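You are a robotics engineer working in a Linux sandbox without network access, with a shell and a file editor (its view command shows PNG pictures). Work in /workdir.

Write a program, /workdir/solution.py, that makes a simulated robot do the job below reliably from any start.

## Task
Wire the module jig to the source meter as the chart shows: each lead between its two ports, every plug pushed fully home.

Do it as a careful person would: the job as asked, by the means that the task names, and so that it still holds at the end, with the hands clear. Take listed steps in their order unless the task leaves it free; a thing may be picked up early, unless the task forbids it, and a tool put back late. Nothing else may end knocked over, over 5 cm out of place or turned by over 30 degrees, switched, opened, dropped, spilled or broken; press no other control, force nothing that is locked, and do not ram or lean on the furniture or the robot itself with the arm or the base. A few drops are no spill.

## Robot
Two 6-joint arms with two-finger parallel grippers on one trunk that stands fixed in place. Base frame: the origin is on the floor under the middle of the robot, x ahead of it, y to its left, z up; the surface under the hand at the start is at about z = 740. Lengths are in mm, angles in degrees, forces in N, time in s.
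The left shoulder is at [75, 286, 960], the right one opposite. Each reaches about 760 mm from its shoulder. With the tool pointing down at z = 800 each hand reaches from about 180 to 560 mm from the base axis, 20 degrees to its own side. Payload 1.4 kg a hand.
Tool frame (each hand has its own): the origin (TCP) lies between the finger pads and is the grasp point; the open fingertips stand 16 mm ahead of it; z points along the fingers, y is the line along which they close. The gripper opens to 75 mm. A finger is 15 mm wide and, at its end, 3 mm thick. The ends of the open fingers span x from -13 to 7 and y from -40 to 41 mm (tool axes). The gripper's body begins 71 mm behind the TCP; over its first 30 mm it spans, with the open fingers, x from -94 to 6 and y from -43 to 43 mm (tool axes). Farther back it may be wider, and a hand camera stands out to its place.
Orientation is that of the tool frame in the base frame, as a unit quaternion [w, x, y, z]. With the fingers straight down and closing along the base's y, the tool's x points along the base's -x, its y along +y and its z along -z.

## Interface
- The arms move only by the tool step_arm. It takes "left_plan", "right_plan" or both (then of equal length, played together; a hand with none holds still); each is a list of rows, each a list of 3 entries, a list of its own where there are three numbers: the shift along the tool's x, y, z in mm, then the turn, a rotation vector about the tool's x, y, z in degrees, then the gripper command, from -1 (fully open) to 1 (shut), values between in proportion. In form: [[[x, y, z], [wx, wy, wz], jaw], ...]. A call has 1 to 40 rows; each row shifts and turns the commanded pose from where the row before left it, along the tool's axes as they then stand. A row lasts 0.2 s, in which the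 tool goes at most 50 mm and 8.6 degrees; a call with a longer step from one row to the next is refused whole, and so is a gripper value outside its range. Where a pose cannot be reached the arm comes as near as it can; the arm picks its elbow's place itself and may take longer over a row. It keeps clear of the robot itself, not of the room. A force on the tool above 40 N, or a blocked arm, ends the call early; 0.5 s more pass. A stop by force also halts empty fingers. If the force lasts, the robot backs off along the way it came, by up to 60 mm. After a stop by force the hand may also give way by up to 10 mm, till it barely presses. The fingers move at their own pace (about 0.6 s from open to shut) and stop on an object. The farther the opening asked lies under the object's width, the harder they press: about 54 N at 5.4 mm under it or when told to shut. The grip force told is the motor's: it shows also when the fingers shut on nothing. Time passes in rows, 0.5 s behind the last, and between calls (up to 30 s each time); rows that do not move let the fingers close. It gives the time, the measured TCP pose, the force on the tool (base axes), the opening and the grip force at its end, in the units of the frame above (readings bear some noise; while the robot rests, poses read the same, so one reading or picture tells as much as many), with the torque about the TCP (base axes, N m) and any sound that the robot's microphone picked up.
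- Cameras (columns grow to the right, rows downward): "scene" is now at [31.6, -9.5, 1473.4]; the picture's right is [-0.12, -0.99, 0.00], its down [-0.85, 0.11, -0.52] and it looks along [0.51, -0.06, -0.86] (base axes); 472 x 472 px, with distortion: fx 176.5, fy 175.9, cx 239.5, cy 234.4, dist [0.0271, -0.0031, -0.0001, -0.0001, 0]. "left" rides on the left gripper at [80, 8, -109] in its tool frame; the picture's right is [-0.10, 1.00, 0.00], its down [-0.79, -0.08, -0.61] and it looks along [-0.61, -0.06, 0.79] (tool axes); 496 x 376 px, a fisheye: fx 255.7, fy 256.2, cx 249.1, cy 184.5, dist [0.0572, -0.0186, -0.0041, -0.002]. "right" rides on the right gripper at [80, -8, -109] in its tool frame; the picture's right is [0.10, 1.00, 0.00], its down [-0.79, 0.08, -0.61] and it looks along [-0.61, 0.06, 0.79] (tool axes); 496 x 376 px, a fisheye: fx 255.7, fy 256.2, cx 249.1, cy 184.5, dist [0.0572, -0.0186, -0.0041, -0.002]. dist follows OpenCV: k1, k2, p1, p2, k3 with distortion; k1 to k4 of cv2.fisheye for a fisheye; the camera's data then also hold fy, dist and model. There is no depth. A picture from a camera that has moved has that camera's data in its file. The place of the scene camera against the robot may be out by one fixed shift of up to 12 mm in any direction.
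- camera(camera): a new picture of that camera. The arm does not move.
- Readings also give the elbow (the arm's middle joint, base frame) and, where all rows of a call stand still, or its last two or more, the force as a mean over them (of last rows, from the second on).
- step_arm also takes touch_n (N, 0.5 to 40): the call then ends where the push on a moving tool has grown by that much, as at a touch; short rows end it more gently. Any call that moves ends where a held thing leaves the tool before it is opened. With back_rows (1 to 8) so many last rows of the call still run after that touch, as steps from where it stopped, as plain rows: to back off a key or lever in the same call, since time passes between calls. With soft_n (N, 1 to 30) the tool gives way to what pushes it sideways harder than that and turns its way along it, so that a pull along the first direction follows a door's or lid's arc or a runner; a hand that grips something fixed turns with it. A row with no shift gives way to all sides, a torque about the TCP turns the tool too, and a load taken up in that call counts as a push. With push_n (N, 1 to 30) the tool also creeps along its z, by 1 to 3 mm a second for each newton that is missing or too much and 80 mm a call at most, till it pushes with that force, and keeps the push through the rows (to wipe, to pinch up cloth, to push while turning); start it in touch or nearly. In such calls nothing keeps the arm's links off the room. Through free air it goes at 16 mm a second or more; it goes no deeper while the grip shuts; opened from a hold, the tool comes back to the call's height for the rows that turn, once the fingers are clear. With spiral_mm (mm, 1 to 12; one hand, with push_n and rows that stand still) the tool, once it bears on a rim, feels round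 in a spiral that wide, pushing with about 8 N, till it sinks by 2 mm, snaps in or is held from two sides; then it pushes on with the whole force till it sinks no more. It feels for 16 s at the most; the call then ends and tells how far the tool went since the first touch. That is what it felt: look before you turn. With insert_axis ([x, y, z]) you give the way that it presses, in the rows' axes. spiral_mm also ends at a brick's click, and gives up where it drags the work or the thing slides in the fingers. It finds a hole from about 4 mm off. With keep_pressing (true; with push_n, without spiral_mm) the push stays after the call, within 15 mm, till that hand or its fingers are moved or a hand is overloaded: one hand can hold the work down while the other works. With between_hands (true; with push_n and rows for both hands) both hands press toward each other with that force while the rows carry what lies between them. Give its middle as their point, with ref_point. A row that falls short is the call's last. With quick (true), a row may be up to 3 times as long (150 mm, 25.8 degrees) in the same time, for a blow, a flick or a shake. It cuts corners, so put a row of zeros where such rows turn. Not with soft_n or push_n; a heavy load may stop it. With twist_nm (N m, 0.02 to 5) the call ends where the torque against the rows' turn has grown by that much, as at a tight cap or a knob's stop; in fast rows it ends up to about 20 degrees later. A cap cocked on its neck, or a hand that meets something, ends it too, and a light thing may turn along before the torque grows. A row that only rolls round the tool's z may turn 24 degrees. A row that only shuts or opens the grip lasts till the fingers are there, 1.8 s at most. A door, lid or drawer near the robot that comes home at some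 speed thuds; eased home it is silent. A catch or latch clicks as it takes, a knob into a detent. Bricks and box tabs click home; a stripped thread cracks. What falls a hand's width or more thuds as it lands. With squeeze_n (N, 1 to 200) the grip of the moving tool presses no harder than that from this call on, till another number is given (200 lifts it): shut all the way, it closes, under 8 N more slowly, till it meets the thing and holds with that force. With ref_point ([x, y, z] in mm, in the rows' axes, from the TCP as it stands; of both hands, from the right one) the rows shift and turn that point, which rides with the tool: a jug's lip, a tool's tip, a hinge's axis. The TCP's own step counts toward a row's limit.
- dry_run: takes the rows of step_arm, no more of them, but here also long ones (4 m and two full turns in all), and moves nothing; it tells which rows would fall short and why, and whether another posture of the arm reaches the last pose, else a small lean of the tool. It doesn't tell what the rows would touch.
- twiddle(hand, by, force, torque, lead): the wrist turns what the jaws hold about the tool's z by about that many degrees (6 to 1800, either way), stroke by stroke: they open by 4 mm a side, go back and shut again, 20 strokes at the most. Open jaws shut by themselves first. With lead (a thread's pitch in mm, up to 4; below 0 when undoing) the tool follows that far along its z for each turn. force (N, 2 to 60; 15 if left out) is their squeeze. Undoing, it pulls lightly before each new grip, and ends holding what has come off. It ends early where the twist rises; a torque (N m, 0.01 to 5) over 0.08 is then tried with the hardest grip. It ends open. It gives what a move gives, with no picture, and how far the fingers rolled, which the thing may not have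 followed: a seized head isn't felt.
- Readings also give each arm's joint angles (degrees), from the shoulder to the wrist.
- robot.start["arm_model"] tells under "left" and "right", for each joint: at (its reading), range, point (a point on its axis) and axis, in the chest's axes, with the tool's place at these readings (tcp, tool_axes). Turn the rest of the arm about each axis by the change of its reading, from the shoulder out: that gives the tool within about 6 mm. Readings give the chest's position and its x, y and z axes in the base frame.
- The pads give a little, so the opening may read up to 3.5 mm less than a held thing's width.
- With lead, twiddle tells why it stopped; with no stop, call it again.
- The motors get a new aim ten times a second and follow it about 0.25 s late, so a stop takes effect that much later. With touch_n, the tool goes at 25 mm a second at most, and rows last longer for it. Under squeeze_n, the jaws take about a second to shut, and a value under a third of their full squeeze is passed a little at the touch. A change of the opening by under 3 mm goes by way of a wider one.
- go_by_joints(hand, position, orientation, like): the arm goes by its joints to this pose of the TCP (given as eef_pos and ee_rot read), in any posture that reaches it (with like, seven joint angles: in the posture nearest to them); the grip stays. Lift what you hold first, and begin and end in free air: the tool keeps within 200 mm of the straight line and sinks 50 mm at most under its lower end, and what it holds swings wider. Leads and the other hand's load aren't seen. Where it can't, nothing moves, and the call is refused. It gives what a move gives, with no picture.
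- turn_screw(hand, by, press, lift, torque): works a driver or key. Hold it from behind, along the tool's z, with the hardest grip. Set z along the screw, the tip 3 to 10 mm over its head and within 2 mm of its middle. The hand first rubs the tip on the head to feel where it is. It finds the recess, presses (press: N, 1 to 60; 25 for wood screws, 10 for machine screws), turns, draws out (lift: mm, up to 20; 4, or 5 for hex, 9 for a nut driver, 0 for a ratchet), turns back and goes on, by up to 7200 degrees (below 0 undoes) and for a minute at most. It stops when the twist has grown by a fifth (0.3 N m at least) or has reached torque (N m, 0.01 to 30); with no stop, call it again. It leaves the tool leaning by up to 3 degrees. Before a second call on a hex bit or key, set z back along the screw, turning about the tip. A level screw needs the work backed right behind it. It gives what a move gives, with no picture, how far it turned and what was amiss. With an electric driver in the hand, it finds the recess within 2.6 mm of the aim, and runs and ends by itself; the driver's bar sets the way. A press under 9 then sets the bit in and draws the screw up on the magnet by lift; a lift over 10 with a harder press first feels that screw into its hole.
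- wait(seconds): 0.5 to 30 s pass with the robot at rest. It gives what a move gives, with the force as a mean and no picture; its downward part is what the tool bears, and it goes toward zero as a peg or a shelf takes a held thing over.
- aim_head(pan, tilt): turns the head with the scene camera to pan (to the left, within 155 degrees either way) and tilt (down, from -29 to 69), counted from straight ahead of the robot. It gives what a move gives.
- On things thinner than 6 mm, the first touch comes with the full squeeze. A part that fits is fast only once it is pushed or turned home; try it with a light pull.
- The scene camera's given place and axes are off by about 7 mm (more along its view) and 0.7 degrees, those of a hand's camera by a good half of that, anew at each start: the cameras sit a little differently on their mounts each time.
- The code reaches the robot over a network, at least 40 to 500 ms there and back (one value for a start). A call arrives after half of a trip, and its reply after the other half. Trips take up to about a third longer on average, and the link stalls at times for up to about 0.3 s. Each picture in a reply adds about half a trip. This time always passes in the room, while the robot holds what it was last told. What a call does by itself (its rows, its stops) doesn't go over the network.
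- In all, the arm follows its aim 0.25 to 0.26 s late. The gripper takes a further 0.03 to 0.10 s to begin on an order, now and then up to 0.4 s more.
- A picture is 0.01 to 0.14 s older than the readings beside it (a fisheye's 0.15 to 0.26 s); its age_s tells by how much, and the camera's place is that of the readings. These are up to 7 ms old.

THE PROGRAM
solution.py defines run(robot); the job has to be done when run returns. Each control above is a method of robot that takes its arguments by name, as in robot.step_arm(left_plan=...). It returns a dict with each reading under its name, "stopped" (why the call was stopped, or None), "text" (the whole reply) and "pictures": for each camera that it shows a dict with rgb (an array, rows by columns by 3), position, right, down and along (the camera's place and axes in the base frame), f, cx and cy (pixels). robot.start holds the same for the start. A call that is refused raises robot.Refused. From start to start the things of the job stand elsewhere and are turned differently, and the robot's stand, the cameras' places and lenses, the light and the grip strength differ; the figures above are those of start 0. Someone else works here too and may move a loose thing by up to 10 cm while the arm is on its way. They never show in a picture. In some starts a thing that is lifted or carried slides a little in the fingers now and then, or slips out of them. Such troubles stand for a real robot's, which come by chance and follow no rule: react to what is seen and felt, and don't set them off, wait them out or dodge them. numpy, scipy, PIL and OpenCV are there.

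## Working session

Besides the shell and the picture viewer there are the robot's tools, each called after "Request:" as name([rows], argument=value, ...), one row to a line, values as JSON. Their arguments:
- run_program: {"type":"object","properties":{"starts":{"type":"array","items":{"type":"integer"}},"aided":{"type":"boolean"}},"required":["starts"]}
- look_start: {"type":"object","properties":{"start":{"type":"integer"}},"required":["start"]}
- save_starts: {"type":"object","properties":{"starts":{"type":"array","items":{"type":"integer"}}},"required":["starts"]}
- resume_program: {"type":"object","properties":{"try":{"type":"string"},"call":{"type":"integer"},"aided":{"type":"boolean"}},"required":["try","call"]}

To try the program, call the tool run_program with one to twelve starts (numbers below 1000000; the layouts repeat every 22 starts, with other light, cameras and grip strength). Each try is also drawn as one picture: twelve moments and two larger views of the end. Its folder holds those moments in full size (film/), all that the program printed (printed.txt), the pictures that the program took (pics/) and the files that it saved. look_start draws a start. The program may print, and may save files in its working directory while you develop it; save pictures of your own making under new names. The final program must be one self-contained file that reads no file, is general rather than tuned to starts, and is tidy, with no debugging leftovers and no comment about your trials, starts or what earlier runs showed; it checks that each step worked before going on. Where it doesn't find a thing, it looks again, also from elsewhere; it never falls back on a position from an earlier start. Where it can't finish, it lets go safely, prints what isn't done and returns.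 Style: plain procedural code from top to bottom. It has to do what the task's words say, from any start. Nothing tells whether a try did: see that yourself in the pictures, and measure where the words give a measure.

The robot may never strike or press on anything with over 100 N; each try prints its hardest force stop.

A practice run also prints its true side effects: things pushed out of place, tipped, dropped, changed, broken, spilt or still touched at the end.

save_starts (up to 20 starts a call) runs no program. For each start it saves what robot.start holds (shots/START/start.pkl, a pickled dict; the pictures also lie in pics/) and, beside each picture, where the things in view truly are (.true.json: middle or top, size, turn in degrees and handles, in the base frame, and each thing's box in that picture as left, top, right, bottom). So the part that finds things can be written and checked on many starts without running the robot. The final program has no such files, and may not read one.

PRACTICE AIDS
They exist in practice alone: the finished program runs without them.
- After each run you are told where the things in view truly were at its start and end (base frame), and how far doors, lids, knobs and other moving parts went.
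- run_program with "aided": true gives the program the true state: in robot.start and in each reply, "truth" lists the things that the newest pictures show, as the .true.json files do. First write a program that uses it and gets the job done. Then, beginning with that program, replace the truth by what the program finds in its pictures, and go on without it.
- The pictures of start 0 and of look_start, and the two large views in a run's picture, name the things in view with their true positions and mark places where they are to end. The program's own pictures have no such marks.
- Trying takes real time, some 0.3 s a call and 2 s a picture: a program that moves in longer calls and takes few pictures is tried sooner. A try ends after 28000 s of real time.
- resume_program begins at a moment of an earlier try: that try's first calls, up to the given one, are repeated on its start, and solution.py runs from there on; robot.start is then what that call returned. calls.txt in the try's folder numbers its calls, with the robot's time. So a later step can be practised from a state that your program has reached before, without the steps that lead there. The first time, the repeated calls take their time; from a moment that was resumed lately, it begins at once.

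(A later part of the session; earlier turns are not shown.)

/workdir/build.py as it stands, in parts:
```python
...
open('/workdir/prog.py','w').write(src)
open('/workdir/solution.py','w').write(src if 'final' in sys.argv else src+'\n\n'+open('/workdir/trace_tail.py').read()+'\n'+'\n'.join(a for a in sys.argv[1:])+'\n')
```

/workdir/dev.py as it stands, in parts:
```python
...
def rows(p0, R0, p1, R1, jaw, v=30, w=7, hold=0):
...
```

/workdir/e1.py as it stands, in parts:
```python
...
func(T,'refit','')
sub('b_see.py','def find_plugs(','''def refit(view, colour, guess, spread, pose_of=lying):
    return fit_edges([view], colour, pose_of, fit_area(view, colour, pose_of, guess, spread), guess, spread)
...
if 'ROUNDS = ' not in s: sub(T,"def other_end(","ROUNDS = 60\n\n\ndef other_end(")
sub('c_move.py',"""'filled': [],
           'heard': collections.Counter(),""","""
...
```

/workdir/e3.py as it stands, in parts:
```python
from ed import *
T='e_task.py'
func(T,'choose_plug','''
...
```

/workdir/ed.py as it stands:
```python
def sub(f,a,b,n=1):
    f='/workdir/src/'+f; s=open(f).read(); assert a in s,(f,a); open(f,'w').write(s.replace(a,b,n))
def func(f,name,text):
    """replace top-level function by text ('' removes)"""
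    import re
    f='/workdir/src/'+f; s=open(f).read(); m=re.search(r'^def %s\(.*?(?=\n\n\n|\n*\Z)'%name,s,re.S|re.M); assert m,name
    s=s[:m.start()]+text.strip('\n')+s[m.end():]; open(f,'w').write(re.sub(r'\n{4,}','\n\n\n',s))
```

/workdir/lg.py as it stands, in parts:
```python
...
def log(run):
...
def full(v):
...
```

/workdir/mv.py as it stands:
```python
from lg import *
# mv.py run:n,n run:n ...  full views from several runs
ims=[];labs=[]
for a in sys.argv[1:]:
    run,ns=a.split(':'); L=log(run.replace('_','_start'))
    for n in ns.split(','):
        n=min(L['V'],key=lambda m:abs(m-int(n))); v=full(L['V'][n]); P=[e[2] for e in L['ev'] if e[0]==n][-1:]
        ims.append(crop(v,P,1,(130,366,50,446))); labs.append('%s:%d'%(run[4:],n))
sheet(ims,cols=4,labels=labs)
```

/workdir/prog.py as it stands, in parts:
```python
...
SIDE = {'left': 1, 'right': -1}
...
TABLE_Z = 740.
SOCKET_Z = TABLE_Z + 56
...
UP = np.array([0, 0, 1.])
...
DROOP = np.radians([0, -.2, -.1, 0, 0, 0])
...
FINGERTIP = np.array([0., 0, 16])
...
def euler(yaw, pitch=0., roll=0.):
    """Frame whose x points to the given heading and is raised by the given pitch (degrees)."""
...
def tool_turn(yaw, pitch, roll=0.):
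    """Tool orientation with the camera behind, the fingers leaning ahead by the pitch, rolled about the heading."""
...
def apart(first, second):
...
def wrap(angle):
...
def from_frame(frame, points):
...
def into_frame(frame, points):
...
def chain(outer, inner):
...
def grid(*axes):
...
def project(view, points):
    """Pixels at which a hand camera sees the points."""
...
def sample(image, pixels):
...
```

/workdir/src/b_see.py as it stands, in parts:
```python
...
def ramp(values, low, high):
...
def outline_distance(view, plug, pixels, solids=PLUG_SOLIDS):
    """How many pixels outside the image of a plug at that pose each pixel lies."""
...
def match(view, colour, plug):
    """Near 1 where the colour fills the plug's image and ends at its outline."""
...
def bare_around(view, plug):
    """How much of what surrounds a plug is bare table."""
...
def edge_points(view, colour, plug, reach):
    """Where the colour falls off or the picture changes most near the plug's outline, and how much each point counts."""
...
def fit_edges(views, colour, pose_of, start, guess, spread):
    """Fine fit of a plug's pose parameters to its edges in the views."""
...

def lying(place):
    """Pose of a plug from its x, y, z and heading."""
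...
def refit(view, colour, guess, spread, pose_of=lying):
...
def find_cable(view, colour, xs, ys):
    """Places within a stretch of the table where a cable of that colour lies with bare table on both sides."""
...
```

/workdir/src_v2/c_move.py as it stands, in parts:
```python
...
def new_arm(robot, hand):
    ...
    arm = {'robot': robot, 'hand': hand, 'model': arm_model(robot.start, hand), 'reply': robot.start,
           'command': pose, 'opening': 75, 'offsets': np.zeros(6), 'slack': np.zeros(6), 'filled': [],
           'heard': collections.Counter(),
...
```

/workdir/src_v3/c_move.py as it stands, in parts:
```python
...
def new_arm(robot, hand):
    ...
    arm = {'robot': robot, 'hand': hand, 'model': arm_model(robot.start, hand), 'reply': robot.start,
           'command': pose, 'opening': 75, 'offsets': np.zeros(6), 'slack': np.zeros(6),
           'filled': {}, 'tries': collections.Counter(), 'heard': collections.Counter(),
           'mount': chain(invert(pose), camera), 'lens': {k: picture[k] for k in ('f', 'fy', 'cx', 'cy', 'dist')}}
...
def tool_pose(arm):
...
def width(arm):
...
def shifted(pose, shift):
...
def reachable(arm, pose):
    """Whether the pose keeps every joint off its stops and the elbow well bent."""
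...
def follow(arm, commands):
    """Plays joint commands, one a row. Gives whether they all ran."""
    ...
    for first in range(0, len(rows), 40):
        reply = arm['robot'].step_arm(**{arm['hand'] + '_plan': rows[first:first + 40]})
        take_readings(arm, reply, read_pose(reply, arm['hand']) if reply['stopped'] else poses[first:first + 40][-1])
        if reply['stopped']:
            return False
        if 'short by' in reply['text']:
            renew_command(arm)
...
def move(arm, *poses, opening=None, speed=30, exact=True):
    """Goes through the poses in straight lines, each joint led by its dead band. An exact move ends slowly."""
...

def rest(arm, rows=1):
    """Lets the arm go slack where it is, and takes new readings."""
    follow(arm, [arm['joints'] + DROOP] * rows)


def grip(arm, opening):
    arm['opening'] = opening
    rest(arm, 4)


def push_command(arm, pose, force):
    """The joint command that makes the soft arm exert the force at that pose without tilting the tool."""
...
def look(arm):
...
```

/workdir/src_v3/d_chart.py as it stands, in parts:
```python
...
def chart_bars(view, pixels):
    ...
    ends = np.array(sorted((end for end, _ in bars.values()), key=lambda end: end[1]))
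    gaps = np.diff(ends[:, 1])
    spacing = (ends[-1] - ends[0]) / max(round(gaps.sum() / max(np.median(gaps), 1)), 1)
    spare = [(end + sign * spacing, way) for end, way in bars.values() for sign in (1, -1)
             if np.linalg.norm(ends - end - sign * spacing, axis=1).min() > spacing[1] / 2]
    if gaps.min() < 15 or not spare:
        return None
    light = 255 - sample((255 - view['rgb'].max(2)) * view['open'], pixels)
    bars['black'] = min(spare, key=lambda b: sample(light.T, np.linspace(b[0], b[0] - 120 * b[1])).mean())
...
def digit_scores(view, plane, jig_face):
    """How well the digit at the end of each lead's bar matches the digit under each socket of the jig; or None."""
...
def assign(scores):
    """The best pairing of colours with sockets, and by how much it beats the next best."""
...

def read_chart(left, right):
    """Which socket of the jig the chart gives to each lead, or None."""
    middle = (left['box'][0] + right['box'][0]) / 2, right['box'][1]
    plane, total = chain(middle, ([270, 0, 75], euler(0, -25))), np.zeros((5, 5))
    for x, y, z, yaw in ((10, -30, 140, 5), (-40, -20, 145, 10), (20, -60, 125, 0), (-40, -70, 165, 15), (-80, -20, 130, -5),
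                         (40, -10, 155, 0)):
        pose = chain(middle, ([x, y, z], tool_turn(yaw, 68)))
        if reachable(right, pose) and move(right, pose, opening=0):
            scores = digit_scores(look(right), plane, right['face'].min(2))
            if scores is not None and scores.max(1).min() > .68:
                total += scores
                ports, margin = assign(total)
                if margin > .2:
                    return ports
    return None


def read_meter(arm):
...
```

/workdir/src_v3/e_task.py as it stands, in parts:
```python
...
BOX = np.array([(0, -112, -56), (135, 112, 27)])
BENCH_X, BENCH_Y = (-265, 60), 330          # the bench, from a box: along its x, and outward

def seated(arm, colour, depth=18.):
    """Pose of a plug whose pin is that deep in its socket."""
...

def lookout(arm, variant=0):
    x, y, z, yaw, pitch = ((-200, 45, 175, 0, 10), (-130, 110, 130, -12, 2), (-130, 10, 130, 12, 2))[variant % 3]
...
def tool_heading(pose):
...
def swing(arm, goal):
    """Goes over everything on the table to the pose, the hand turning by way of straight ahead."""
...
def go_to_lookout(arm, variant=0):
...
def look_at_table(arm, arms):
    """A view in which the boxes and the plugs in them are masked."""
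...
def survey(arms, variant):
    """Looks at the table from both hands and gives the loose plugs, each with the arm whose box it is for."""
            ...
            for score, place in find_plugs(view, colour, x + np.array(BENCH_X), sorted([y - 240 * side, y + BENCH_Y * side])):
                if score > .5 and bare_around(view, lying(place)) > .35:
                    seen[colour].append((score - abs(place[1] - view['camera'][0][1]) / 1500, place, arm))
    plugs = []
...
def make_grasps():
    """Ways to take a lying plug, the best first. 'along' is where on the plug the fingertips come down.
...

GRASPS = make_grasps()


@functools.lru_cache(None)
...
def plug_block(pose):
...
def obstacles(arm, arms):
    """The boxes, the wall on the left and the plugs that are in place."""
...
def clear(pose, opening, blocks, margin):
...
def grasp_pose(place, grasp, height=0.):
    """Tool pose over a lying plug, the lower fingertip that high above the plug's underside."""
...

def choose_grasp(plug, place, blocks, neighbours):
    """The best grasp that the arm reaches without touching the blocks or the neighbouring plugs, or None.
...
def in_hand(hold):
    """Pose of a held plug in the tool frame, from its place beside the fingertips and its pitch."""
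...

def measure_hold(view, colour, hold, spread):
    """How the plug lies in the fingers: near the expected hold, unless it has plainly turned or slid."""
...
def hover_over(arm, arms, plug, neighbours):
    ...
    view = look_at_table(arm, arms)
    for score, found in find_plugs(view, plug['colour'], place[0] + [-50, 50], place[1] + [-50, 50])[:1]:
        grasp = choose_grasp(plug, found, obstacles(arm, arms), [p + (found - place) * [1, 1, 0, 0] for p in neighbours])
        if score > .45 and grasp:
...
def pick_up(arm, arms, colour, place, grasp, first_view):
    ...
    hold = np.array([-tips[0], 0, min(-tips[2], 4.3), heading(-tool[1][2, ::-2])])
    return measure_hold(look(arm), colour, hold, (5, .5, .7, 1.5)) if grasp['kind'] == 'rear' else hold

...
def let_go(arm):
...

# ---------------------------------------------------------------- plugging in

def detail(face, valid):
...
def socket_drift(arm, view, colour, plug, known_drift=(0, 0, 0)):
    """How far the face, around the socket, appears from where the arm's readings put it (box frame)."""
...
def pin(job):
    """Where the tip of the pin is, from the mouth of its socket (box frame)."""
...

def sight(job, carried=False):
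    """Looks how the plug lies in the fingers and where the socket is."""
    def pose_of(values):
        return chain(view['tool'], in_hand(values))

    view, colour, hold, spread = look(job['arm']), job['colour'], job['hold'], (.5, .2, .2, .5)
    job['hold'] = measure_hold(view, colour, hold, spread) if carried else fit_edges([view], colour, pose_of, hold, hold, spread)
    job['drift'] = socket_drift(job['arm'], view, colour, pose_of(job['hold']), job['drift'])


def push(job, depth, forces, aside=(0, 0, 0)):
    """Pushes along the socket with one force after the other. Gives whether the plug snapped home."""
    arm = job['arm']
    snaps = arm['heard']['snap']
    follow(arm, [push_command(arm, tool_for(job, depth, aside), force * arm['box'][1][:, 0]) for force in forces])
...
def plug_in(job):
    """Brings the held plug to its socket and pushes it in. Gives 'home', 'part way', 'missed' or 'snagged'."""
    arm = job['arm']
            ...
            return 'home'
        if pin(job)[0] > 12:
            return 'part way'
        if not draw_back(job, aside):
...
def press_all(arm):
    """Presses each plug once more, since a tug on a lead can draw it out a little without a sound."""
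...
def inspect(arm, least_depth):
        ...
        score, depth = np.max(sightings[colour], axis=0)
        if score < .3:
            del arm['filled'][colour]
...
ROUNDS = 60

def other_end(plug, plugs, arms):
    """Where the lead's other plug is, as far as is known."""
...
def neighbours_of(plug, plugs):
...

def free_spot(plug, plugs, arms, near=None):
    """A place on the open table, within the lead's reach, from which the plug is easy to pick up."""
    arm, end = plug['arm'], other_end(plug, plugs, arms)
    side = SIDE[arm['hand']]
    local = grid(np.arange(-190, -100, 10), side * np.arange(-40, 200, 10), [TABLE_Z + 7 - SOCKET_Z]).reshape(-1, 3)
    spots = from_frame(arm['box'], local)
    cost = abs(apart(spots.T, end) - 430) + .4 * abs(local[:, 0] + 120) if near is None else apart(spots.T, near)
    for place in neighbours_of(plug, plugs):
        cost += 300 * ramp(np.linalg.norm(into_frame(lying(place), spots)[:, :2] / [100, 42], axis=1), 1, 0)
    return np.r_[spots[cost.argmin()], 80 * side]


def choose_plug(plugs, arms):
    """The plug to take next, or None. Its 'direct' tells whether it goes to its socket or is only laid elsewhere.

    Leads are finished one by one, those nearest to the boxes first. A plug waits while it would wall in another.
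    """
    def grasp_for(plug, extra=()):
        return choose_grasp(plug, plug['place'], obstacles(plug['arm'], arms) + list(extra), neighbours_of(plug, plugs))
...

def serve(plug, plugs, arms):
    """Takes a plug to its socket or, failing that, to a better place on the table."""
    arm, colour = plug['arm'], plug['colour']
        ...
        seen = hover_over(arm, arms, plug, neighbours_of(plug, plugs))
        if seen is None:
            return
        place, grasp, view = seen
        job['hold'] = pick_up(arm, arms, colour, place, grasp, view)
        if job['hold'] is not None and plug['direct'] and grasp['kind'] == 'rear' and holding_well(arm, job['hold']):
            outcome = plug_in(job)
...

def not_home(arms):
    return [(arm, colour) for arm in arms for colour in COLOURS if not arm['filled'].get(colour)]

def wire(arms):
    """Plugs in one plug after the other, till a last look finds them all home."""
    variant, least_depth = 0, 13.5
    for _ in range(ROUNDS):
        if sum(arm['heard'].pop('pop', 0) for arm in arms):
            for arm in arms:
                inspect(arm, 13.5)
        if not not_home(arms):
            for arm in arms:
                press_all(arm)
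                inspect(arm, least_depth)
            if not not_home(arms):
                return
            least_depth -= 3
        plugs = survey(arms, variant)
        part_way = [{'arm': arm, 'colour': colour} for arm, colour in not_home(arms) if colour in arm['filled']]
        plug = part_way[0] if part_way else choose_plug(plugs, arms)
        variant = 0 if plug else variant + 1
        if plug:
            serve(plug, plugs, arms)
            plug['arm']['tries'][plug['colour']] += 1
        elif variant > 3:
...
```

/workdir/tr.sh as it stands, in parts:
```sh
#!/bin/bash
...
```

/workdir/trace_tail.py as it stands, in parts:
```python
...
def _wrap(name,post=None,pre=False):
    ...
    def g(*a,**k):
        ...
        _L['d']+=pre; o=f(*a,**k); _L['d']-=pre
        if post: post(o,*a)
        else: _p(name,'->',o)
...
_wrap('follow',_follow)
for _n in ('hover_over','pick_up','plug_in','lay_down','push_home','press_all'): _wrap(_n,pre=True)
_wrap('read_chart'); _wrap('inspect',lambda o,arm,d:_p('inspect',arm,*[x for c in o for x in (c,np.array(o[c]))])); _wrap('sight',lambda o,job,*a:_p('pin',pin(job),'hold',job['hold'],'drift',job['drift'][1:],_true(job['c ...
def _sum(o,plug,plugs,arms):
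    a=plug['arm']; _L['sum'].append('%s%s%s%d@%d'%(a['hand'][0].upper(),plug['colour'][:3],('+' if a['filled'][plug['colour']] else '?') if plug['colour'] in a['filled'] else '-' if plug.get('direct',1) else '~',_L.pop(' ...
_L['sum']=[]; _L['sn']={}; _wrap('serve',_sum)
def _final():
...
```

View /workdir/tmp/a.png

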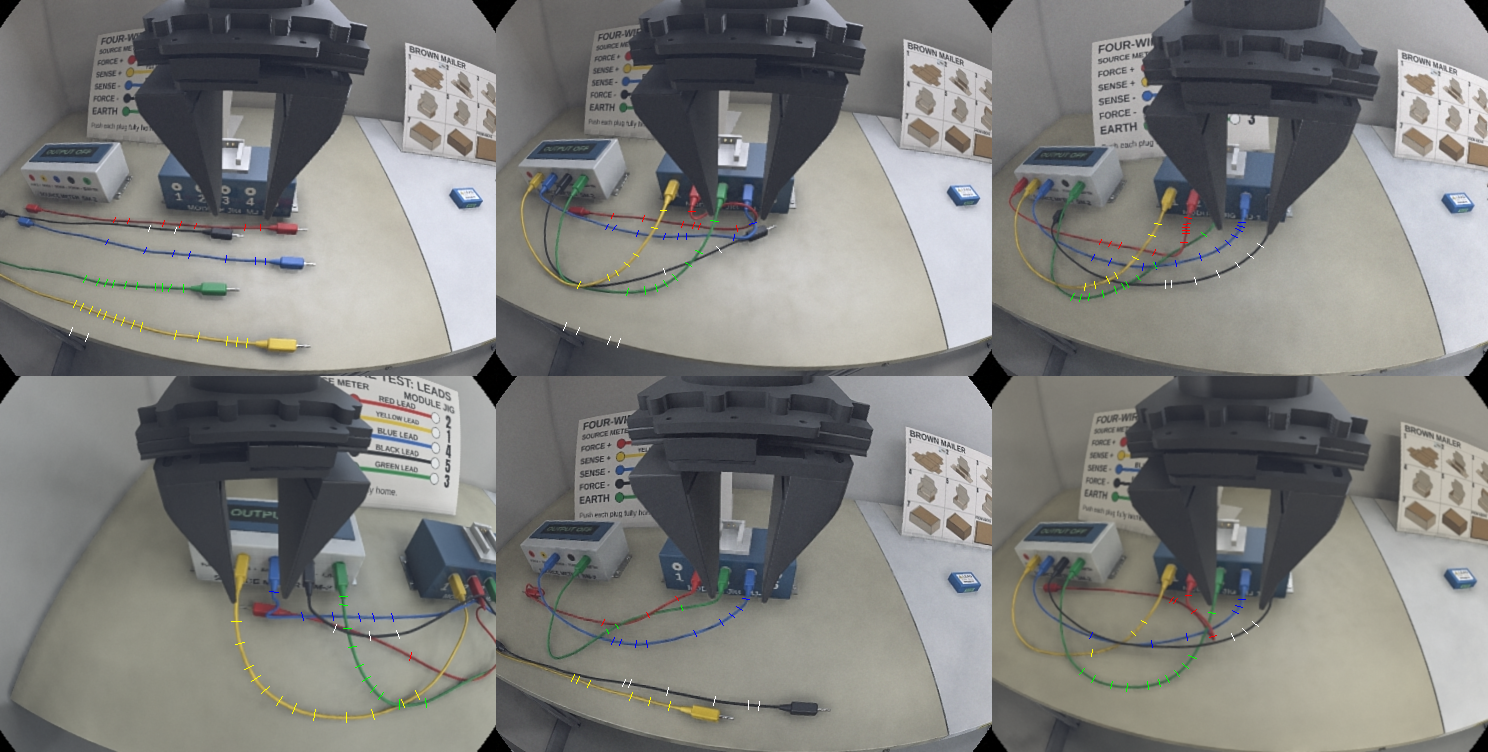

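```bash
cd /workdir && cat > e4.py <<'E'
from ed import *
# chart
sub('d_chart.py','''    spacing = (ends[-1] - ends[0]) / max(round(gaps.sum() / max(np.median(gaps), 1)), 1)
''','''    spacing = np.median(np.diff(ends, axis=0), axis=0)
''')
func('d_chart.py','read_chart','''
def read_chart(left, right):
    """Which socket of the jig the chart gives to each lead, or None. Four plain digits settle the fifth."""
    middle = (left['box'][0] + right['box'][0]) / 2, right['box'][1]
    plane, total = chain(middle, ([270, 0, 75], euler(0, -25))), np.zeros((5, 5))
    for x, y, z, yaw, pitch in ((30, -10, 175, 2, 59), (10, -30, 140, 5, 68), (0, 0, 200, 0, 55), (-40, -20, 145, 10, 68),
                                (20, -60, 160, 0, 62), (-40, -70, 185, 15, 60), (40, -10, 155, 0, 68)):
        pose = chain(middle, ([x, y, z], tool_turn(yaw, pitch)))
        if reachable(right, pose) and move(right, pose, opening=0):
            scores = digit_scores(look(right), plane, right['face'].min(2))
            if scores is not None:
                total += scores * (scores.max(1, keepdims=True) > .7)
                ports, margin = assign(total)
                if margin > .2:
                    return ports
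    return None
''')
# seeing
sub('b_see.py','''def lying(place):''','''def edge_support(view, colour, plug):
    """How much of a plug's outline the picture bears out."""
    points, weights = edge_points(view, colour, plug, 2)
    return (weights * ramp(abs(outline_distance(view, plug, points)), 1.5, .5)).sum() / (len(points) + 1)


def lying(place):''')
# moving
sub('c_move.py',"""'filled': {}, 'tries': collections.Counter(), 'heard': collections.Counter(),""",
"""'filled': {}, 'in vain': [],
           'tries': collections.Counter(), 'moved': collections.Counter(), 'heard': collections.Counter(),""")
sub('c_move.py',"""'slack': np.zeros(6),
           'filled'""","""'slack': np.zeros(6), 'filled'""")
func('c_move.py','rest','''
def rest(arm, rows=1):
    """Lets the arm go slack where it is, and takes new readings."""
    return follow(arm, [arm['joints'] + DROOP] * rows)
''')
func('c_move.py','grip','''
def grip(arm, opening):
    arm['opening'] = opening
    if not rest(arm, 4):
        rest(arm, 4)
''')
sub('c_move.py','''        reply = arm['robot'].step_arm(**{arm['hand'] + '_plan': rows[first:first + 40]})
''','''        try:
            reply = arm['robot'].step_arm(**{arm['hand'] + '_plan': rows[first:first + 40]})
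        except arm['robot'].Refused:
            return False
''')
T='e_task.py'
sub(T,'''BENCH_X, BENCH_Y = (-265, 60), 330 ''','''BENCH_X, BENCH_Y = (-255, 60), 330 ''')
sub(T,'''def lookout(arm''','''def outward(arm, place):
    """How far a place lies to the side of the box's middle, away from the other box."""
    return SIDE[arm['hand']] * into_frame(arm['box'], place[:3])[1]


def from_face(arm, place):
    return -into_frame(arm['box'], place[:3])[0]


def lane(arm, colour):
    return outward(arm, seated(arm, colour)[0])


def lookout(arm''')
sub(T,'''                if score > .5 and bare_around(view, lying(place)) > .35:
''','''                if (score > .5 and bare_around(view, lying(place)) > .35 and from_face(arm, place) < -BENCH_X[0]
                        and not any(c == colour and apart(p, place) < 25 for a in arms for c, p in a['in vain'])):
''')
sub(T,'''GRASPS = make_grasps()
''','''GRASPS = make_grasps()
CABLE_GRASPS = [dict(grasp, along=0, shut=3) for grasp in GRASPS if grasp['kind'] == 'cone' and abs(grasp['roll']) < 15]
''')
func(T,'choose_grasp','''
def first_possible(grasps, arm, arms, place, neighbours):
    """The first of the grasps that the arm reaches without touching a box or another plug, or None."""
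    blocks, near = obstacles(arm, arms), [plug_block(lying(p)) for p in neighbours if apart(p, place) < 90]
    for grasp in grasps:
        pose, opening = grasp_pose(place, grasp), grasp['opening']
        margin = 5 if grasp['kind'] == 'rear' else 2.5
        if (all(clear(shifted(pose, height * UP), opening, blocks, margin) for height in (0, 25, 50))
                and clear(pose, opening, near, 1) and reachable(arm, pose)):
            return grasp
    return None


def choose_grasp(plug, arms, place, neighbours):
    """The best grasp for a plug, or None. One that has given trouble is taken in another way now and then."""
    wanted = {3: 'front', 7: 'cone', 11: 'reversed'}.get(plug['arm']['tries'][plug['colour']])
    return first_possible(sorted(GRASPS, key=lambda grasp: grasp['kind'] != wanted), plug['arm'], arms, place, neighbours)
''')
func(T,'measure_hold','''
def measure_hold(view, colour, hold):
    """How a plug that has just been lifted lies in the fingers; it may have moved as they closed."""
    def pose_of(values):
        return chain(view['tool'], in_hand(values))

    def merit(values):
        plug = pose_of(values)
        return edge_support(view, colour, plug) + .5 * match(view, colour, plug) - .01 * min(abs(values[3] - hold[3]), 6)

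    guesses = [hold + [along, 0, 0, pitch] for along in (-12, -6, 0, 6) for pitch in (-9, 0, 9)]
    return max((fit_edges([view], colour, pose_of, guess, guess, (5, .5, 1, 3)) for guess in guesses), key=merit)
''')
sub(T,'''place[1] + [-50, 50])[:1]:
        grasp = choose_grasp(plug, found, obstacles(arm, arms), [''','''place[1] + [-50, 50], place[3])[:1]:
        grasp = choose_grasp(plug, arms, found, [''')
sub(T,"measure_hold(look(arm), colour, hold, (5, .5, .7, 1.5))","measure_hold(look(arm), colour, hold)")
func(T,'sight','''
def sight(job, carried=False):
    """Looks how the plug lies in the fingers and where the socket is. A plug that was carried may have slid."""
    def pose_of(values):
        return chain(view['tool'], in_hand(values))

    view, colour, hold = look(job['arm']), job['colour'], job['hold']
    job['hold'] = fit_edges([view], colour, pose_of, hold, hold, (.5, .2, .2, .5))
    if carried:
        slid = refit(view, colour, hold, (8, .5, 3, 8), pose_of)
        if match(view, colour, pose_of(slid)) > max(match(view, colour, pose_of(job['hold'])) + .2, .65):
            job['hold'] = slid
    job['drift'] = socket_drift(job['arm'], view, colour, pose_of(job['hold']), job['drift'])
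''')
sub(T,'''        if pin(job)[0] > 12:
            return 'part way\'''','''        if pin(job)[0] > 12 and np.linalg.norm((pin(job) - aside)[1:]) < 4:
            return 'part way\'''')
sub(T,'if score < .3:','if score < .45:')
sub(T,'''# ---------------------------------------------------------------- plugging in
''','''def cable_to_take(arm, arms, colour, neighbours):
    """The outermost stretch of a lead that lies by itself and within reach, with the grasp for it; or None."""
    x, y, side = *arm['box'][0][:2], SIDE[arm['hand']]
    places = find_cable(arm['overview'], colour, (x - 220, x - 10), sorted([y - 200 * side, y + 280 * side]))
    for place in sorted(places, key=lambda p: -outward(arm, p)):
        place[3] -= 180 * (abs(place[3] - 35 * side) > 90)
        grasp = first_possible(CABLE_GRASPS, arm, arms, place + [0, 0, 5, 0], neighbours)
        if grasp:
            return place + [0, 0, 5, 0], grasp
    return None


def pick_up_cable(arm, arms, colour, place, grasp):
    """Steers the fingers down around a cable by sight and holds it lightly. Gives whether it is held."""
    if not swing(arm, grasp_pose(place, grasp, 62)):
        return False
    for heights in ((20,), (14, -5)):
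        found = find_cable(look_at_table(arm, arms), colour, place[0] + [-45, 45], place[1] + [-45, 45])
        if not found:
            return False
        line = min(found, key=lambda p: apart(p, place))
        along = np.clip(into_frame(lying(line), place[:3])[0], -10, 10)
        place = np.r_[from_frame(lying(line), [along, 0, 5]), place[3] + wrap(2 * (line[3] - place[3])) / 2]
        if not move(arm, *(grasp_pose(place, grasp, height) for height in heights), opening=grasp['opening'], speed=10):
            return False
    grip(arm, grasp['shut'])
    return width(arm) < 12


def hoist(arm, anchor):
    """Lifts the held cable till its plug swings free and lays it on the open table, going no farther from the anchor."""
    tips = from_frame(tool_pose(arm), FINGERTIP)
    reach, anchor = max(np.linalg.norm(tips - anchor), 220), into_frame(arm['box'], anchor)
    turn, way = tool_turn(tool_heading(tool_pose(arm)) / 2, 20), [shifted(tool_pose(arm), 70 * UP)]
    for x, z in ((-110, 115), (-200, -48)):
        y = anchor[1] + SIDE[arm['hand']] * np.sqrt(reach ** 2 - (x - anchor[0]) ** 2 - z ** 2)
        way.append((from_frame(arm['box'], [x, y, z]) - turn @ FINGERTIP, turn))
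    move(arm, *way, speed=12)


# ---------------------------------------------------------------- plugging in
''')
func(T,'other_end','''
def anchor(arm, arms, colour):
    """Where the lead leaves, or will leave, its plug in the other box."""
    return next(seated(a, colour, -10)[0] for a in arms if a is not arm)
''')
func(T,'free_spot','''
def free_spot(plug, plugs, arms, near=None):
    """A bare place within the lead's reach, a little outward of the plug's socket or else near a given place."""
    arm, colour = plug['arm'], plug['colour']
    side, end, view = SIDE[arm['hand']], anchor(arm, arms, colour), arm['overview']
    local = grid(np.arange(-190, -55, 5), side * (lane(arm, colour) + np.arange(-80, 120, 10)), [TABLE_Z + 7 - SOCKET_Z])
    spots = from_frame(arm['box'], local.reshape(-1, 3))
    cost = abs(apart(spots.T, end) - 440) + .5 * abs(local[..., 0].ravel() + 120) if near is None else apart(spots.T, near)
    beds = spots[:, None] + grid(np.arange(-14, 15, 2), np.arange(-30, 31, 10), [-5]).reshape(-1, 3)
    cost += 200 * (1 - sample(np.maximum(view['bare'], .8 * ~view['open']), project(view, beds)).mean(1))
    end = next((p['place'][:3] for p in plugs if p is not plug and p['colour'] == colour), end)
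    ways = (end - spots) / np.linalg.norm(end - spots, axis=1)[:, None]
    for place, x in itertools.product((p['place'] for p in plugs if p['colour'] != colour), (-20, 0, 25)):
        offsets = from_frame(lying(place), [x, 0, 0]) - spots
        beside = offsets - np.clip((offsets * ways).sum(1), -34, 200)[:, None] * ways
        cost += 60 * ramp(np.linalg.norm(beside, axis=1), 38, 5)
    return np.r_[spots[cost.argmin()], 80 * side]
''')
func(T,'choose_plug','''
def plug_in_the_way(plug, plugs, arms):
    """A plug that has to be laid elsewhere first, or None: it crowds this one, or lies where this one's lead will hang."""
    arm = plug['arm']
    for other in sorted(plugs, key=lambda p: outward(arm, p['place'])):
        if other is plug or other['arm'] is not arm or arm['moved'][other['colour']] > 1:
            continue
        margin = 45 if from_face(arm, other['place']) < 125 else 15
        if (outward(arm, other['place']) < lane(arm, plug['colour']) + margin
                or not plug['grasp'] and apart(plug['place'], other['place']) < 60):
            other['grasp'] = choose_grasp(other, arms, other['place'], neighbours_of(other, plugs))
            if other['grasp']:
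                return other
    return None
''')
sub(T,'''def serve(plug, plugs, arms):
    """Takes a plug to its socket or, failing that, to a better place on the table."""''','''def serve(plug, plugs, arms, to_socket):
    """Takes a plug to its socket or, where that fails or is not wanted yet, to a better place on the table."""''')
sub(T,'''        if seen is None:
            return
''','''        if seen is None:
            arm['in vain'].append((colour, plug['place']))
            return
''')
sub(T,"plug['direct'] and grasp","to_socket and grasp")
sub(T,'''def not_home(arms):''','''def fetch_by_cable(arm, arms, colour, plugs):
    """Draws a plug that is hidden or out of the fingers' reach onto the open table by its cable."""
    for variant in range(3):
        go_to_lookout(arm, variant + arm['tries'][colour])
        arm['overview'] = look_at_table(arm, arms)
        stretch = cable_to_take(arm, arms, colour, [p['place'] for p in plugs])
        if stretch:
            if pick_up_cable(arm, arms, colour, *stretch):
                hoist(arm, anchor(arm, arms, colour))
            let_go(arm)
            break
    arm['in vain'].clear()


def work_on(arm, arms, colour):
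    """Does the next thing that brings one plug nearer to being home."""
    for variant in range(3):
        plugs = survey(arms, variant)
        plug = next((p for p in plugs if p['arm'] is arm and p['colour'] == colour), None)
        if plug or colour in arm['filled']:
            break
    if plug:
        plug['grasp'] = choose_grasp(plug, arms, plug['place'], neighbours_of(plug, plugs))
        other = plug_in_the_way(plug, plugs, arms)
        if other:
            serve(other, plugs, arms, to_socket=False)
            arm['moved'][other['colour']] += 1
            return
    if colour in arm['filled']:
        serve({'arm': arm, 'colour': colour}, plugs, arms, to_socket=True)
    elif plug and plug['grasp'] and arm['tries'][colour] not in (5, 9, 13):
        serve(plug, plugs, arms, to_socket=True)
    else:
        fetch_by_cable(arm, arms, colour, plugs)
    arm['tries'][colour] += 1


def not_home(arms):''')
func(T,'wire','''
def wire(arms):
    """Plugs in one plug after the other, till a last look finds them all home.

    The boxes are filled from their inner sockets outward, so that no lead has to be carried round one that is in place.
    """
    least_depth = 13.5
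    for _ in range(ROUNDS):
        if sum(arm['heard'].pop('pop', 0) for arm in arms):
            for arm in arms:
                inspect(arm, 13.5)
        if not not_home(arms):
            for arm in arms:
                press_all(arm)
                inspect(arm, least_depth)
            if not not_home(arms):
                return
            least_depth -= 3
        arm, colour = min(not_home(arms), key=lambda end: lane(*end) + 50 * (end[0]['tries'][end[1]] // 7))
        work_on(arm, arms, colour)
''')
E
python e4.py && python - <<'E'
s=open('/workdir/trace_tail.py').read()
s=s.replace("def _sum(o,plug,plugs,arms):","def _sum(o,plug,plugs,arms,to_socket=1):").replace("plug.get('direct',1)","to_socket").replace("post(o,*a)","post(o,*a,**{x:y for x,y in k.items() if x=='to_socket'})")
s=s.replace("'push_home','press_all')","'push_home','press_all','pick_up_cable','hoist')").replace("_wrap('serve',_sum)","_wrap('serve',_sum); _wrap('fetch_by_cable',lambda o,a,A,c,P:_L['sum'].append('%s%sT@%d'%(a['hand'][0].upper(),c[:3],_L['n'])))")
open('/workdir/trace_tail.py','w').write(s)
E
python build.py && cat > t29.py <<'E'
from lg import *
for f in sorted(glob.glob('runs/01[6-8]_start*/trace.txt')):
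    run=f.split('/')[1]; L=log(run); ns=[int(l.split()[0]) for l in open(f) if ' digits ' in l]
    l,r=L['arms']['left'],L['arms']['right']; middle=(l['box'][0]+r['box'][0])/2,r['box'][1]; plane=chain(middle,([270,0,75],euler(0,-25)))
    for n in ns:
        s=digit_scores(full(L['V'][n]),plane,r['face'].min(2))
        print(run,n,None if s is None else (s.argmax(1),(100*s.max(1)).round(),round(assign(s*(s.max(1,keepdims=True)>.7))[1],2),list(assign(s*(s.max(1,keepdims=True)>.7))[0].values())))
E
python t29.py
```

```text
016_start0 44 (array([1, 0, 3, 4, 2]), array([95., 87., 96., 94., 97.]), np.float64(0.24), [1, 0, 3, 4, 2])
016_start1 44 (array([1, 0, 3, 4, 2]), array([96., 90., 95., 94., 92.]), np.float64(0.2), [1, 0, 3, 4, 2])
016_start1 46 (array([1, 0, 3, 4, 1]), array([95., 89., 95., 94., 78.]), np.float64(0.12), [1, 0, 3, 4, 2])
016_start19 48 (array([1, 0, 3, 4, 2]), array([92., 86., 90., 91., 85.]), np.float64(0.18), [1, 0, 3, 4, 2])
016_start19 50 (array([1, 0, 3, 4, 2]), array([92., 86., 90., 91., 68.]), np.float64(0.13), [1, 0, 3, 4, 2])
016_start3 44 (array([1, 0, 3, 4, 2]), array([94., 90., 94., 92., 94.]), np.float64(0.24), [1, 0, 3, 4, 2])
017_start0 44 (array([1, 0, 3, 4, 2]), array([94., 88., 96., 94., 97.]), np.float64(0.21), [1, 0, 3, 4, 2])
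017_start12 44 (array([1, 0, 3, 4, 2]), array([93., 87., 94., 90., 94.]), np.float64(0.22), [1, 0, 3, 4, 2])
017_start2 44 (array([1, 0, 3, 4, 2]), array([93., 86., 90., 92., 92.]), np.float64(0.23), [1, 0, 3, 4, 2])
017_start6 44 (array([1, 0, 3, 4, 2]), array([93., 87., 91., 89., 93.]), np.float64(0.27), [1, 0, 3, 4, 2])
018_start11 44 (array([1, 0, 3, 4, 2]), array([92., 90., 95., 92., 96.]), np.float64(0.19), [1, 0, 3, 4, 2])
018_start11 46 (array([1, 0, 3, 4, 2]), array([91., 89., 95., 91., 95.]), np.float64(0.19), [1, 0, 3, 4, 2])
018_start13 44 (array([1, 0, 3, 4, 2]), array([92., 88., 92., 87., 91.]), np.float64(0.31), [1, 0, 3, 4, 2])
018_start15 44 (array([1, 0, 3, 0, 3]), array([95., 90., 93., 45., 49.]), np.float64(0.0), [1, 0, 3, 4, 2])
018_start15 46 (array([1, 0, 3, 0, 3]), array([93., 90., 93., 46., 48.]), np.float64(0.0), [1, 0, 3, 4, 2])
018_start15 48 (array([1, 0, 3, 0, 3]), array([94., 90., 93., 45., 49.]), np.float64(0.0), [1, 0, 3, 4, 2])
018_start15 50 (array([1, 0, 3, 3, 3]), array([94., 91., 93., 37., 41.]), np.float64(0.0), [1, 0, 3, 4, 2])
018_start15 52 (array([1, 0, 3, 0, 3]), array([93., 90., 93., 51., 46.]), np.float64(0.0), [1, 0, 3, 4, 2])
018_start15 54 (array([3, 3, 3, 3, 3]), array([34., 31., 38., 20., 29.]), np.float64(0.0), [4, 3, 2, 1, 0])
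018_start16 44 (array([1, 0, 3, 4, 2]), array([95., 89., 93., 93., 94.]), np.float64(0.25), [1, 0, 3, 4, 2])
018_start17 44 (array([1, 0, 3, 4, 2]), array([96., 90., 95., 93., 96.]), np.float64(0.22), [1, 0, 3, 4, 2])
018_start4 44 (array([1, 0, 3, 4, 2]), array([91., 86., 90., 88., 91.]), np.float64(0.27), [1, 0, 3, 4, 2])
018_start5 44 (array([1, 0, 3, 4, 2]), array([90., 85., 92., 89., 91.]), np.float64(0.23), [1, 0, 3, 4, 2])
018_start7 48 (array([1, 0, 3, 4, 2]), array([93., 87., 93., 90., 94.]), np.float64(0.27), [1, 0, 3, 4, 2])
018_start8 44 (array([1, 0, 3, 4, 2]), array([91., 88., 91., 89., 90.]), np.float64(0.24), [1, 0, 3, 4, 2])
018_start9 44 (array([1, 0, 3, 4, 2]), array([92., 85., 92., 89., 93.]), np.float64(0.31), [1, 0, 3, 4, 2])
```

```bash
cd /workdir && cat > e4.py <<'E'
from ed import *
sub('d_chart.py','''    gaps = np.diff(ends[:, 1])
    spacing = np.median(np.diff(ends, axis=0), axis=0)
''','''    if np.diff(ends[:, 1]).min() < 15:
        return None
    spacing = np.median(np.diff(ends, axis=0), axis=0)
    across = np.array([1, -spacing[0] / spacing[1]])
    for end, way in bars.values():
        end += way * (end @ across - np.median(ends @ across))      # the jig may hide the end of a bar
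''')
sub('d_chart.py','''    if gaps.min() < 15 or not spare:
        return None
''','')
E
python e4.py && python build.py && python t29.py | cut -c1-140 | grep "start15\|start19\|start1 "; python t29.py | grep -vc "\[1, 0, 3, 4, 2\])$"
cat >> trace_tail.py <<'E'
def _tugtest(arms):
    for arm,c in ((arms[0],'red'),(arms[1],'black'),(arms[1],'blue'),(arms[0],'green')):
        fetch_by_cable(arm,arms,c,survey(arms,0))
    survey(arms,0)
E
python build.py "wire=_tugtest"
```

```text
016_start1 44 (array([1, 0, 3, 4, 2]), array([96., 90., 95., 94., 92.]), np.float64(0.2), [1, 0, 3, 4, 2])
016_start1 46 (array([1, 0, 3, 4, 1]), array([95., 89., 95., 94., 77.]), np.float64(0.12), [1, 0, 3, 4, 2])
016_start19 48 (array([1, 0, 3, 4, 2]), array([92., 86., 90., 91., 85.]), np.float64(0.23), [1, 0, 3, 4, 2])
016_start19 50 (array([1, 0, 3, 4, 2]), array([92., 86., 90., 91., 68.]), np.float64(0.13), [1, 0, 3, 4, 2])
018_start15 44 (array([1, 0, 3, 4, 1]), array([94., 90., 93., 93., 52.]), np.float64(0.13), [1, 0, 3, 4, 2])
018_start15 46 (array([1, 0, 3, 4, 2]), array([93., 90., 93., 93., 55.]), np.float64(0.13), [1, 0, 3, 4, 2])
018_start15 48 (array([1, 0, 3, 4, 3]), array([94., 90., 93., 92., 48.]), np.float64(0.13), [1, 0, 3, 4, 2])
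018_start15 50 (array([1, 0, 3, 4, 2]), array([94., 91., 92., 94., 92.]), np.float64(0.27), [1, 0, 3, 4, 2])
018_start15 52 (array([1, 0, 3, 4, 3]), array([93., 90., 93., 93., 46.]), np.float64(0.13), [1, 0, 3, 4, 2])
018_start15 54 (array([3, 3, 3, 3, 3]), array([34., 31., 38., 20., 29.]), np.float64(0.0), [4, 3, 2, 1, 0])
1
```

Request:
run_program(starts=[15,4], aided=true)

```text
start 15: the program ran to its end; ended at 274 s after 113 calls; force stops 0; side effects: none; picture: runs/019_start15/film.png
truly, at the start (base frame, mm): red lead middle [424.0, -42.0, 743.0]; red plug middle [424.0, 218.0, 747.0], turned -97.0 degrees; red plug middle [424.0, -302.0, 747.0], turned 91.0 degrees; yellow lead middle [463.0, -130.0, 743.0]; yellow plug middle [497.0, 128.0, 747.0], turned 75.0 degrees; yellow plug middle [437.0, -388.0, 747.0], turned 79.0 degrees; blue lead middle [514.0, 110.0, 743.0]; blue plug middle [524.0, 370.0, 747.0], turned -91.0 degrees; blue plug middle [506.0, -150.0, 747.0], turned 90.0 degrees; black lead middle [361.0, -69.0, 743.0]; black plug middle [364.0, 191.0, 747.0], turned -92.0 degrees; black plug middle [358.0, -329.0, 747.0], turned 88.0 degrees; green lead middle [474.0, -42.0, 743.0]; green plug middle [480.0, 217.0, 747.0], turned -115.0 degrees; green plug middle [472.0, -302.0, 747.0], turned 91.0 degrees
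truly, at the end (base frame, mm): red lead middle [327.0, -63.0, 742.0]; red plug middle [394.0, 113.0, 748.0], turned 31.0 degrees; red plug middle [434.0, -272.0, 747.0], turned 83.0 degrees; yellow lead middle [463.0, -130.0, 743.0]; yellow plug middle [497.0, 128.0, 747.0], turned 16.0 degrees; yellow plug middle [437.0, -388.0, 747.0], turned 79.0 degrees; blue lead middle [409.0, 113.0, 747.0]; blue plug middle [521.0, 331.0, 747.0], turned -69.0 degrees; blue plug middle [372.0, -84.0, 747.0], turned -43.0 degrees; black lead middle [325.0, -114.0, 742.0]; black plug middle [358.0, 130.0, 747.0], turned -92.0 degrees; black plug middle [369.0, -316.0, 747.0], turned -73.0 degrees; green lead middle [474.0, -42.0, 743.0]; green plug middle [479.0, 217.0, 747.0], turned -97.0 degrees; green plug middle [472.0, -302.0, 747.0], turned 91.0 degrees
Not done: the red lead is not home in the meter.
Not done: the yellow lead is not home in the meter.
Not done: the blue lead is not home in the meter.
Not done: the black lead is not home in the meter.
Not done: the green lead is not home in the meter.
Not done: the red lead is not home in the jig.
Not done: the yellow lead is not home in the jig.
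Not done: the blue lead is not home in the jig.
Not done: the black lead is not home in the jig.
Not done: the green lead is not home in the jig.
LredT@62 RblaT@79 RbluT@96 LgreT@106 t=270 cpu=24 OUT: red(394,113,748) red(434,-272,747) yel(497,128,747) yel(437,-388,747) blu(521,331,747) blu(372,-84,747) bla(358,130,747) bla(369,-316,747) gre(479,217,747) gre(472,-302,747)

start 4: the program ran to its end; ended at 255 s after 112 calls; force stops 0; side effects: none; picture: runs/019_start4/film.png
truly, at the start (base frame, mm): red lead middle [503.0, -31.0, 743.0]; red plug middle [497.0, 229.0, 747.0], turned -91.0 degrees; red plug middle [510.0, -291.0, 747.0], turned 92.0 degrees; yellow lead middle [331.0, -23.0, 743.0]; yellow plug middle [336.0, 237.0, 747.0], turned -92.0 degrees; yellow plug middle [325.0, -283.0, 747.0], turned 87.0 degrees; blue lead middle [452.0, -37.0, 743.0]; blue plug middle [459.0, 223.0, 747.0], turned -91.0 degrees; blue plug middle [445.0, -297.0, 747.0], turned 90.0 degrees; black lead middle [484.0, 71.0, 743.0]; black plug middle [468.0, 331.0, 747.0], turned -84.0 degrees; black plug middle [490.0, -189.0, 747.0], turned 84.0 degrees; green lead middle [374.0, 67.0, 743.0]; green plug middle [352.0, 326.0, 747.0], turned -86.0 degrees; green plug middle [394.0, -192.0, 747.0], turned 95.0 degrees
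truly, at the end (base frame, mm): red lead middle [415.0, -22.0, 747.0]; red plug middle [384.0, 216.0, 747.0], turned -165.0 degrees; red plug middle [510.0, -251.0, 747.0], turned -81.0 degrees; yellow lead middle [330.0, -21.0, 743.0]; yellow plug middle [336.0, 239.0, 747.0], turned -91.0 degrees; yellow plug middle [324.0, -281.0, 747.0], turned 87.0 degrees; blue lead middle [376.0, -56.0, 744.0]; blue plug middle [458.0, 171.0, 747.0], turned -34.0 degrees; blue plug middle [366.0, -267.0, 748.0], turned -41.0 degrees; black lead middle [484.0, 71.0, 743.0]; black plug middle [468.0, 331.0, 747.0], turned -89.0 degrees; black plug middle [490.0, -189.0, 747.0], turned 88.0 degrees; green lead middle [318.0, 104.0, 742.0]; green plug middle [372.0, 312.0, 747.0], turned 60.0 degrees; green plug middle [385.0, -132.0, 747.0], turned 80.0 degrees
Not done: the red lead is not home in the meter.
Not done: the yellow lead is not home in the meter.
Not done: the blue lead is not home in the meter.
Not done: the black lead is not home in the meter.
Not done: the green lead is not home in the meter.
Not done: the red lead is not home in the jig.
Not done: the yellow lead is not home in the jig.
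Not done: the blue lead is not home in the jig.
Not done: the black lead is not home in the jig.
Not done: the green lead is not home in the jig.
LredT@60 RblaT@71 RbluT@88 LgreT@105 t=251 cpu=20 OUT: red(384,216,747) red(510,-251,747) yel(336,239,747) yel(324,-281,747) blu(458,171,747) blu(366,-267,748) bla(468,331,747) bla(490,-189,747) gre(372,312,747) gre(385,-132,747)
```

```bash
cd /workdir && ./tr.sh 019_start15 43 113 100 | grep -v survey; ./tr.sh 019_start4 43 113 100 | grep -v survey; python mv.py 019_15:55,57,102,104 019_4:67,69,81,83
```

```text
44 digits ([1.0 0.0 3.0 3.0 2.0] [94.0 88.2 93.5 22.8 92.1])
46 digits ([1.0 0.0 3.0 4.0 1.0] [94.2 89.2 93.8 93.9 53.1])
46 read_chart -> {1 0 3 4 2}
52 pick_up_cable L red [427.3 164.6 747.0 90.0] {-10 32 0 3 cone 0 17 140.00} t=108
58 grip 3 3.30 6.80
58 pick_up_cable -> True
58 hoist L [490.7 -151.9 795.8] t=128
60 hoist -> None
61 grip 18 18.20 0.00
69 pick_up_cable R black [351.9 -289.7 747.0 -90.0] {0 32 0 3 cone 0 17 130.00} t=153
75 grip 3 4.00 0.20
75 pick_up_cable -> True
75 hoist R [495.9 106.0 795.7] t=172
77 hoist -> None
78 grip 18 18.20 0.10
86 pick_up_cable R blue [504.9 -113.7 747.0 -90.0] {10 26 10 3 cone 0 17 162.13} t=198
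92 grip 3 3.30 4.10
92 pick_up_cable -> True
92 hoist R [496.3 146.0 795.7] t=217
94 hoist -> None
95 grip 18 18.50 0.00
103 pick_up_cable L green [467.3 100.6 747.0 90.0] {-10 32 0 3 cone 0 17 140.00} t=243
104 !! stopped in row 35 (left hand): the arm was blocked (hand on something outside); the commande
104 pick_up_cable -> False
105 grip 37.10 37.30 0.10
44 digits ([1.0 0.0 3.0 4.0 2.0] [91.0 87.4 90.0 88.4 91.5])
44 read_chart -> {1 0 3 4 2}
50 pick_up_cable L red [490.6 181.1 747.0 90.0] {0 32 -10 3 cone 0 17 140.33} t=98
56 grip 3 3.20 7.30
56 pick_up_cable -> True
56 hoist L [501.9 -155.5 795.8] t=116
58 hoist -> None
59 grip 18 18.20 0.00
67 pick_up_cable R black [498.3 -42.1 747.0 -90.0] {10 12 0 3 cone 0 17 166.00} t=141
69 pick_up_cable -> False
70 grip 36.90 36.80 0.10
78 pick_up_cable R blue [452.3 -269.1 747.0 -90.0] {0 32 0 3 cone 0 17 130.00} t=166
84 grip 3 5.40 20.60
84 pick_up_cable -> True
84 hoist R [486.6 153.1 796.0] t=184
86 hoist -> None
87 grip 18 18.20 0.00
95 pick_up_cable L green [346.6 283.1 747.0 90.0] {0 32 0 3 cone 0 17 130.00} t=208
101 grip 3 3.20 5.30
101 pick_up_cable -> True
101 hoist L [501.3 -195.5 795.8] t=227
103 hoist -> None
104 grip 18 18.20 0.10
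```

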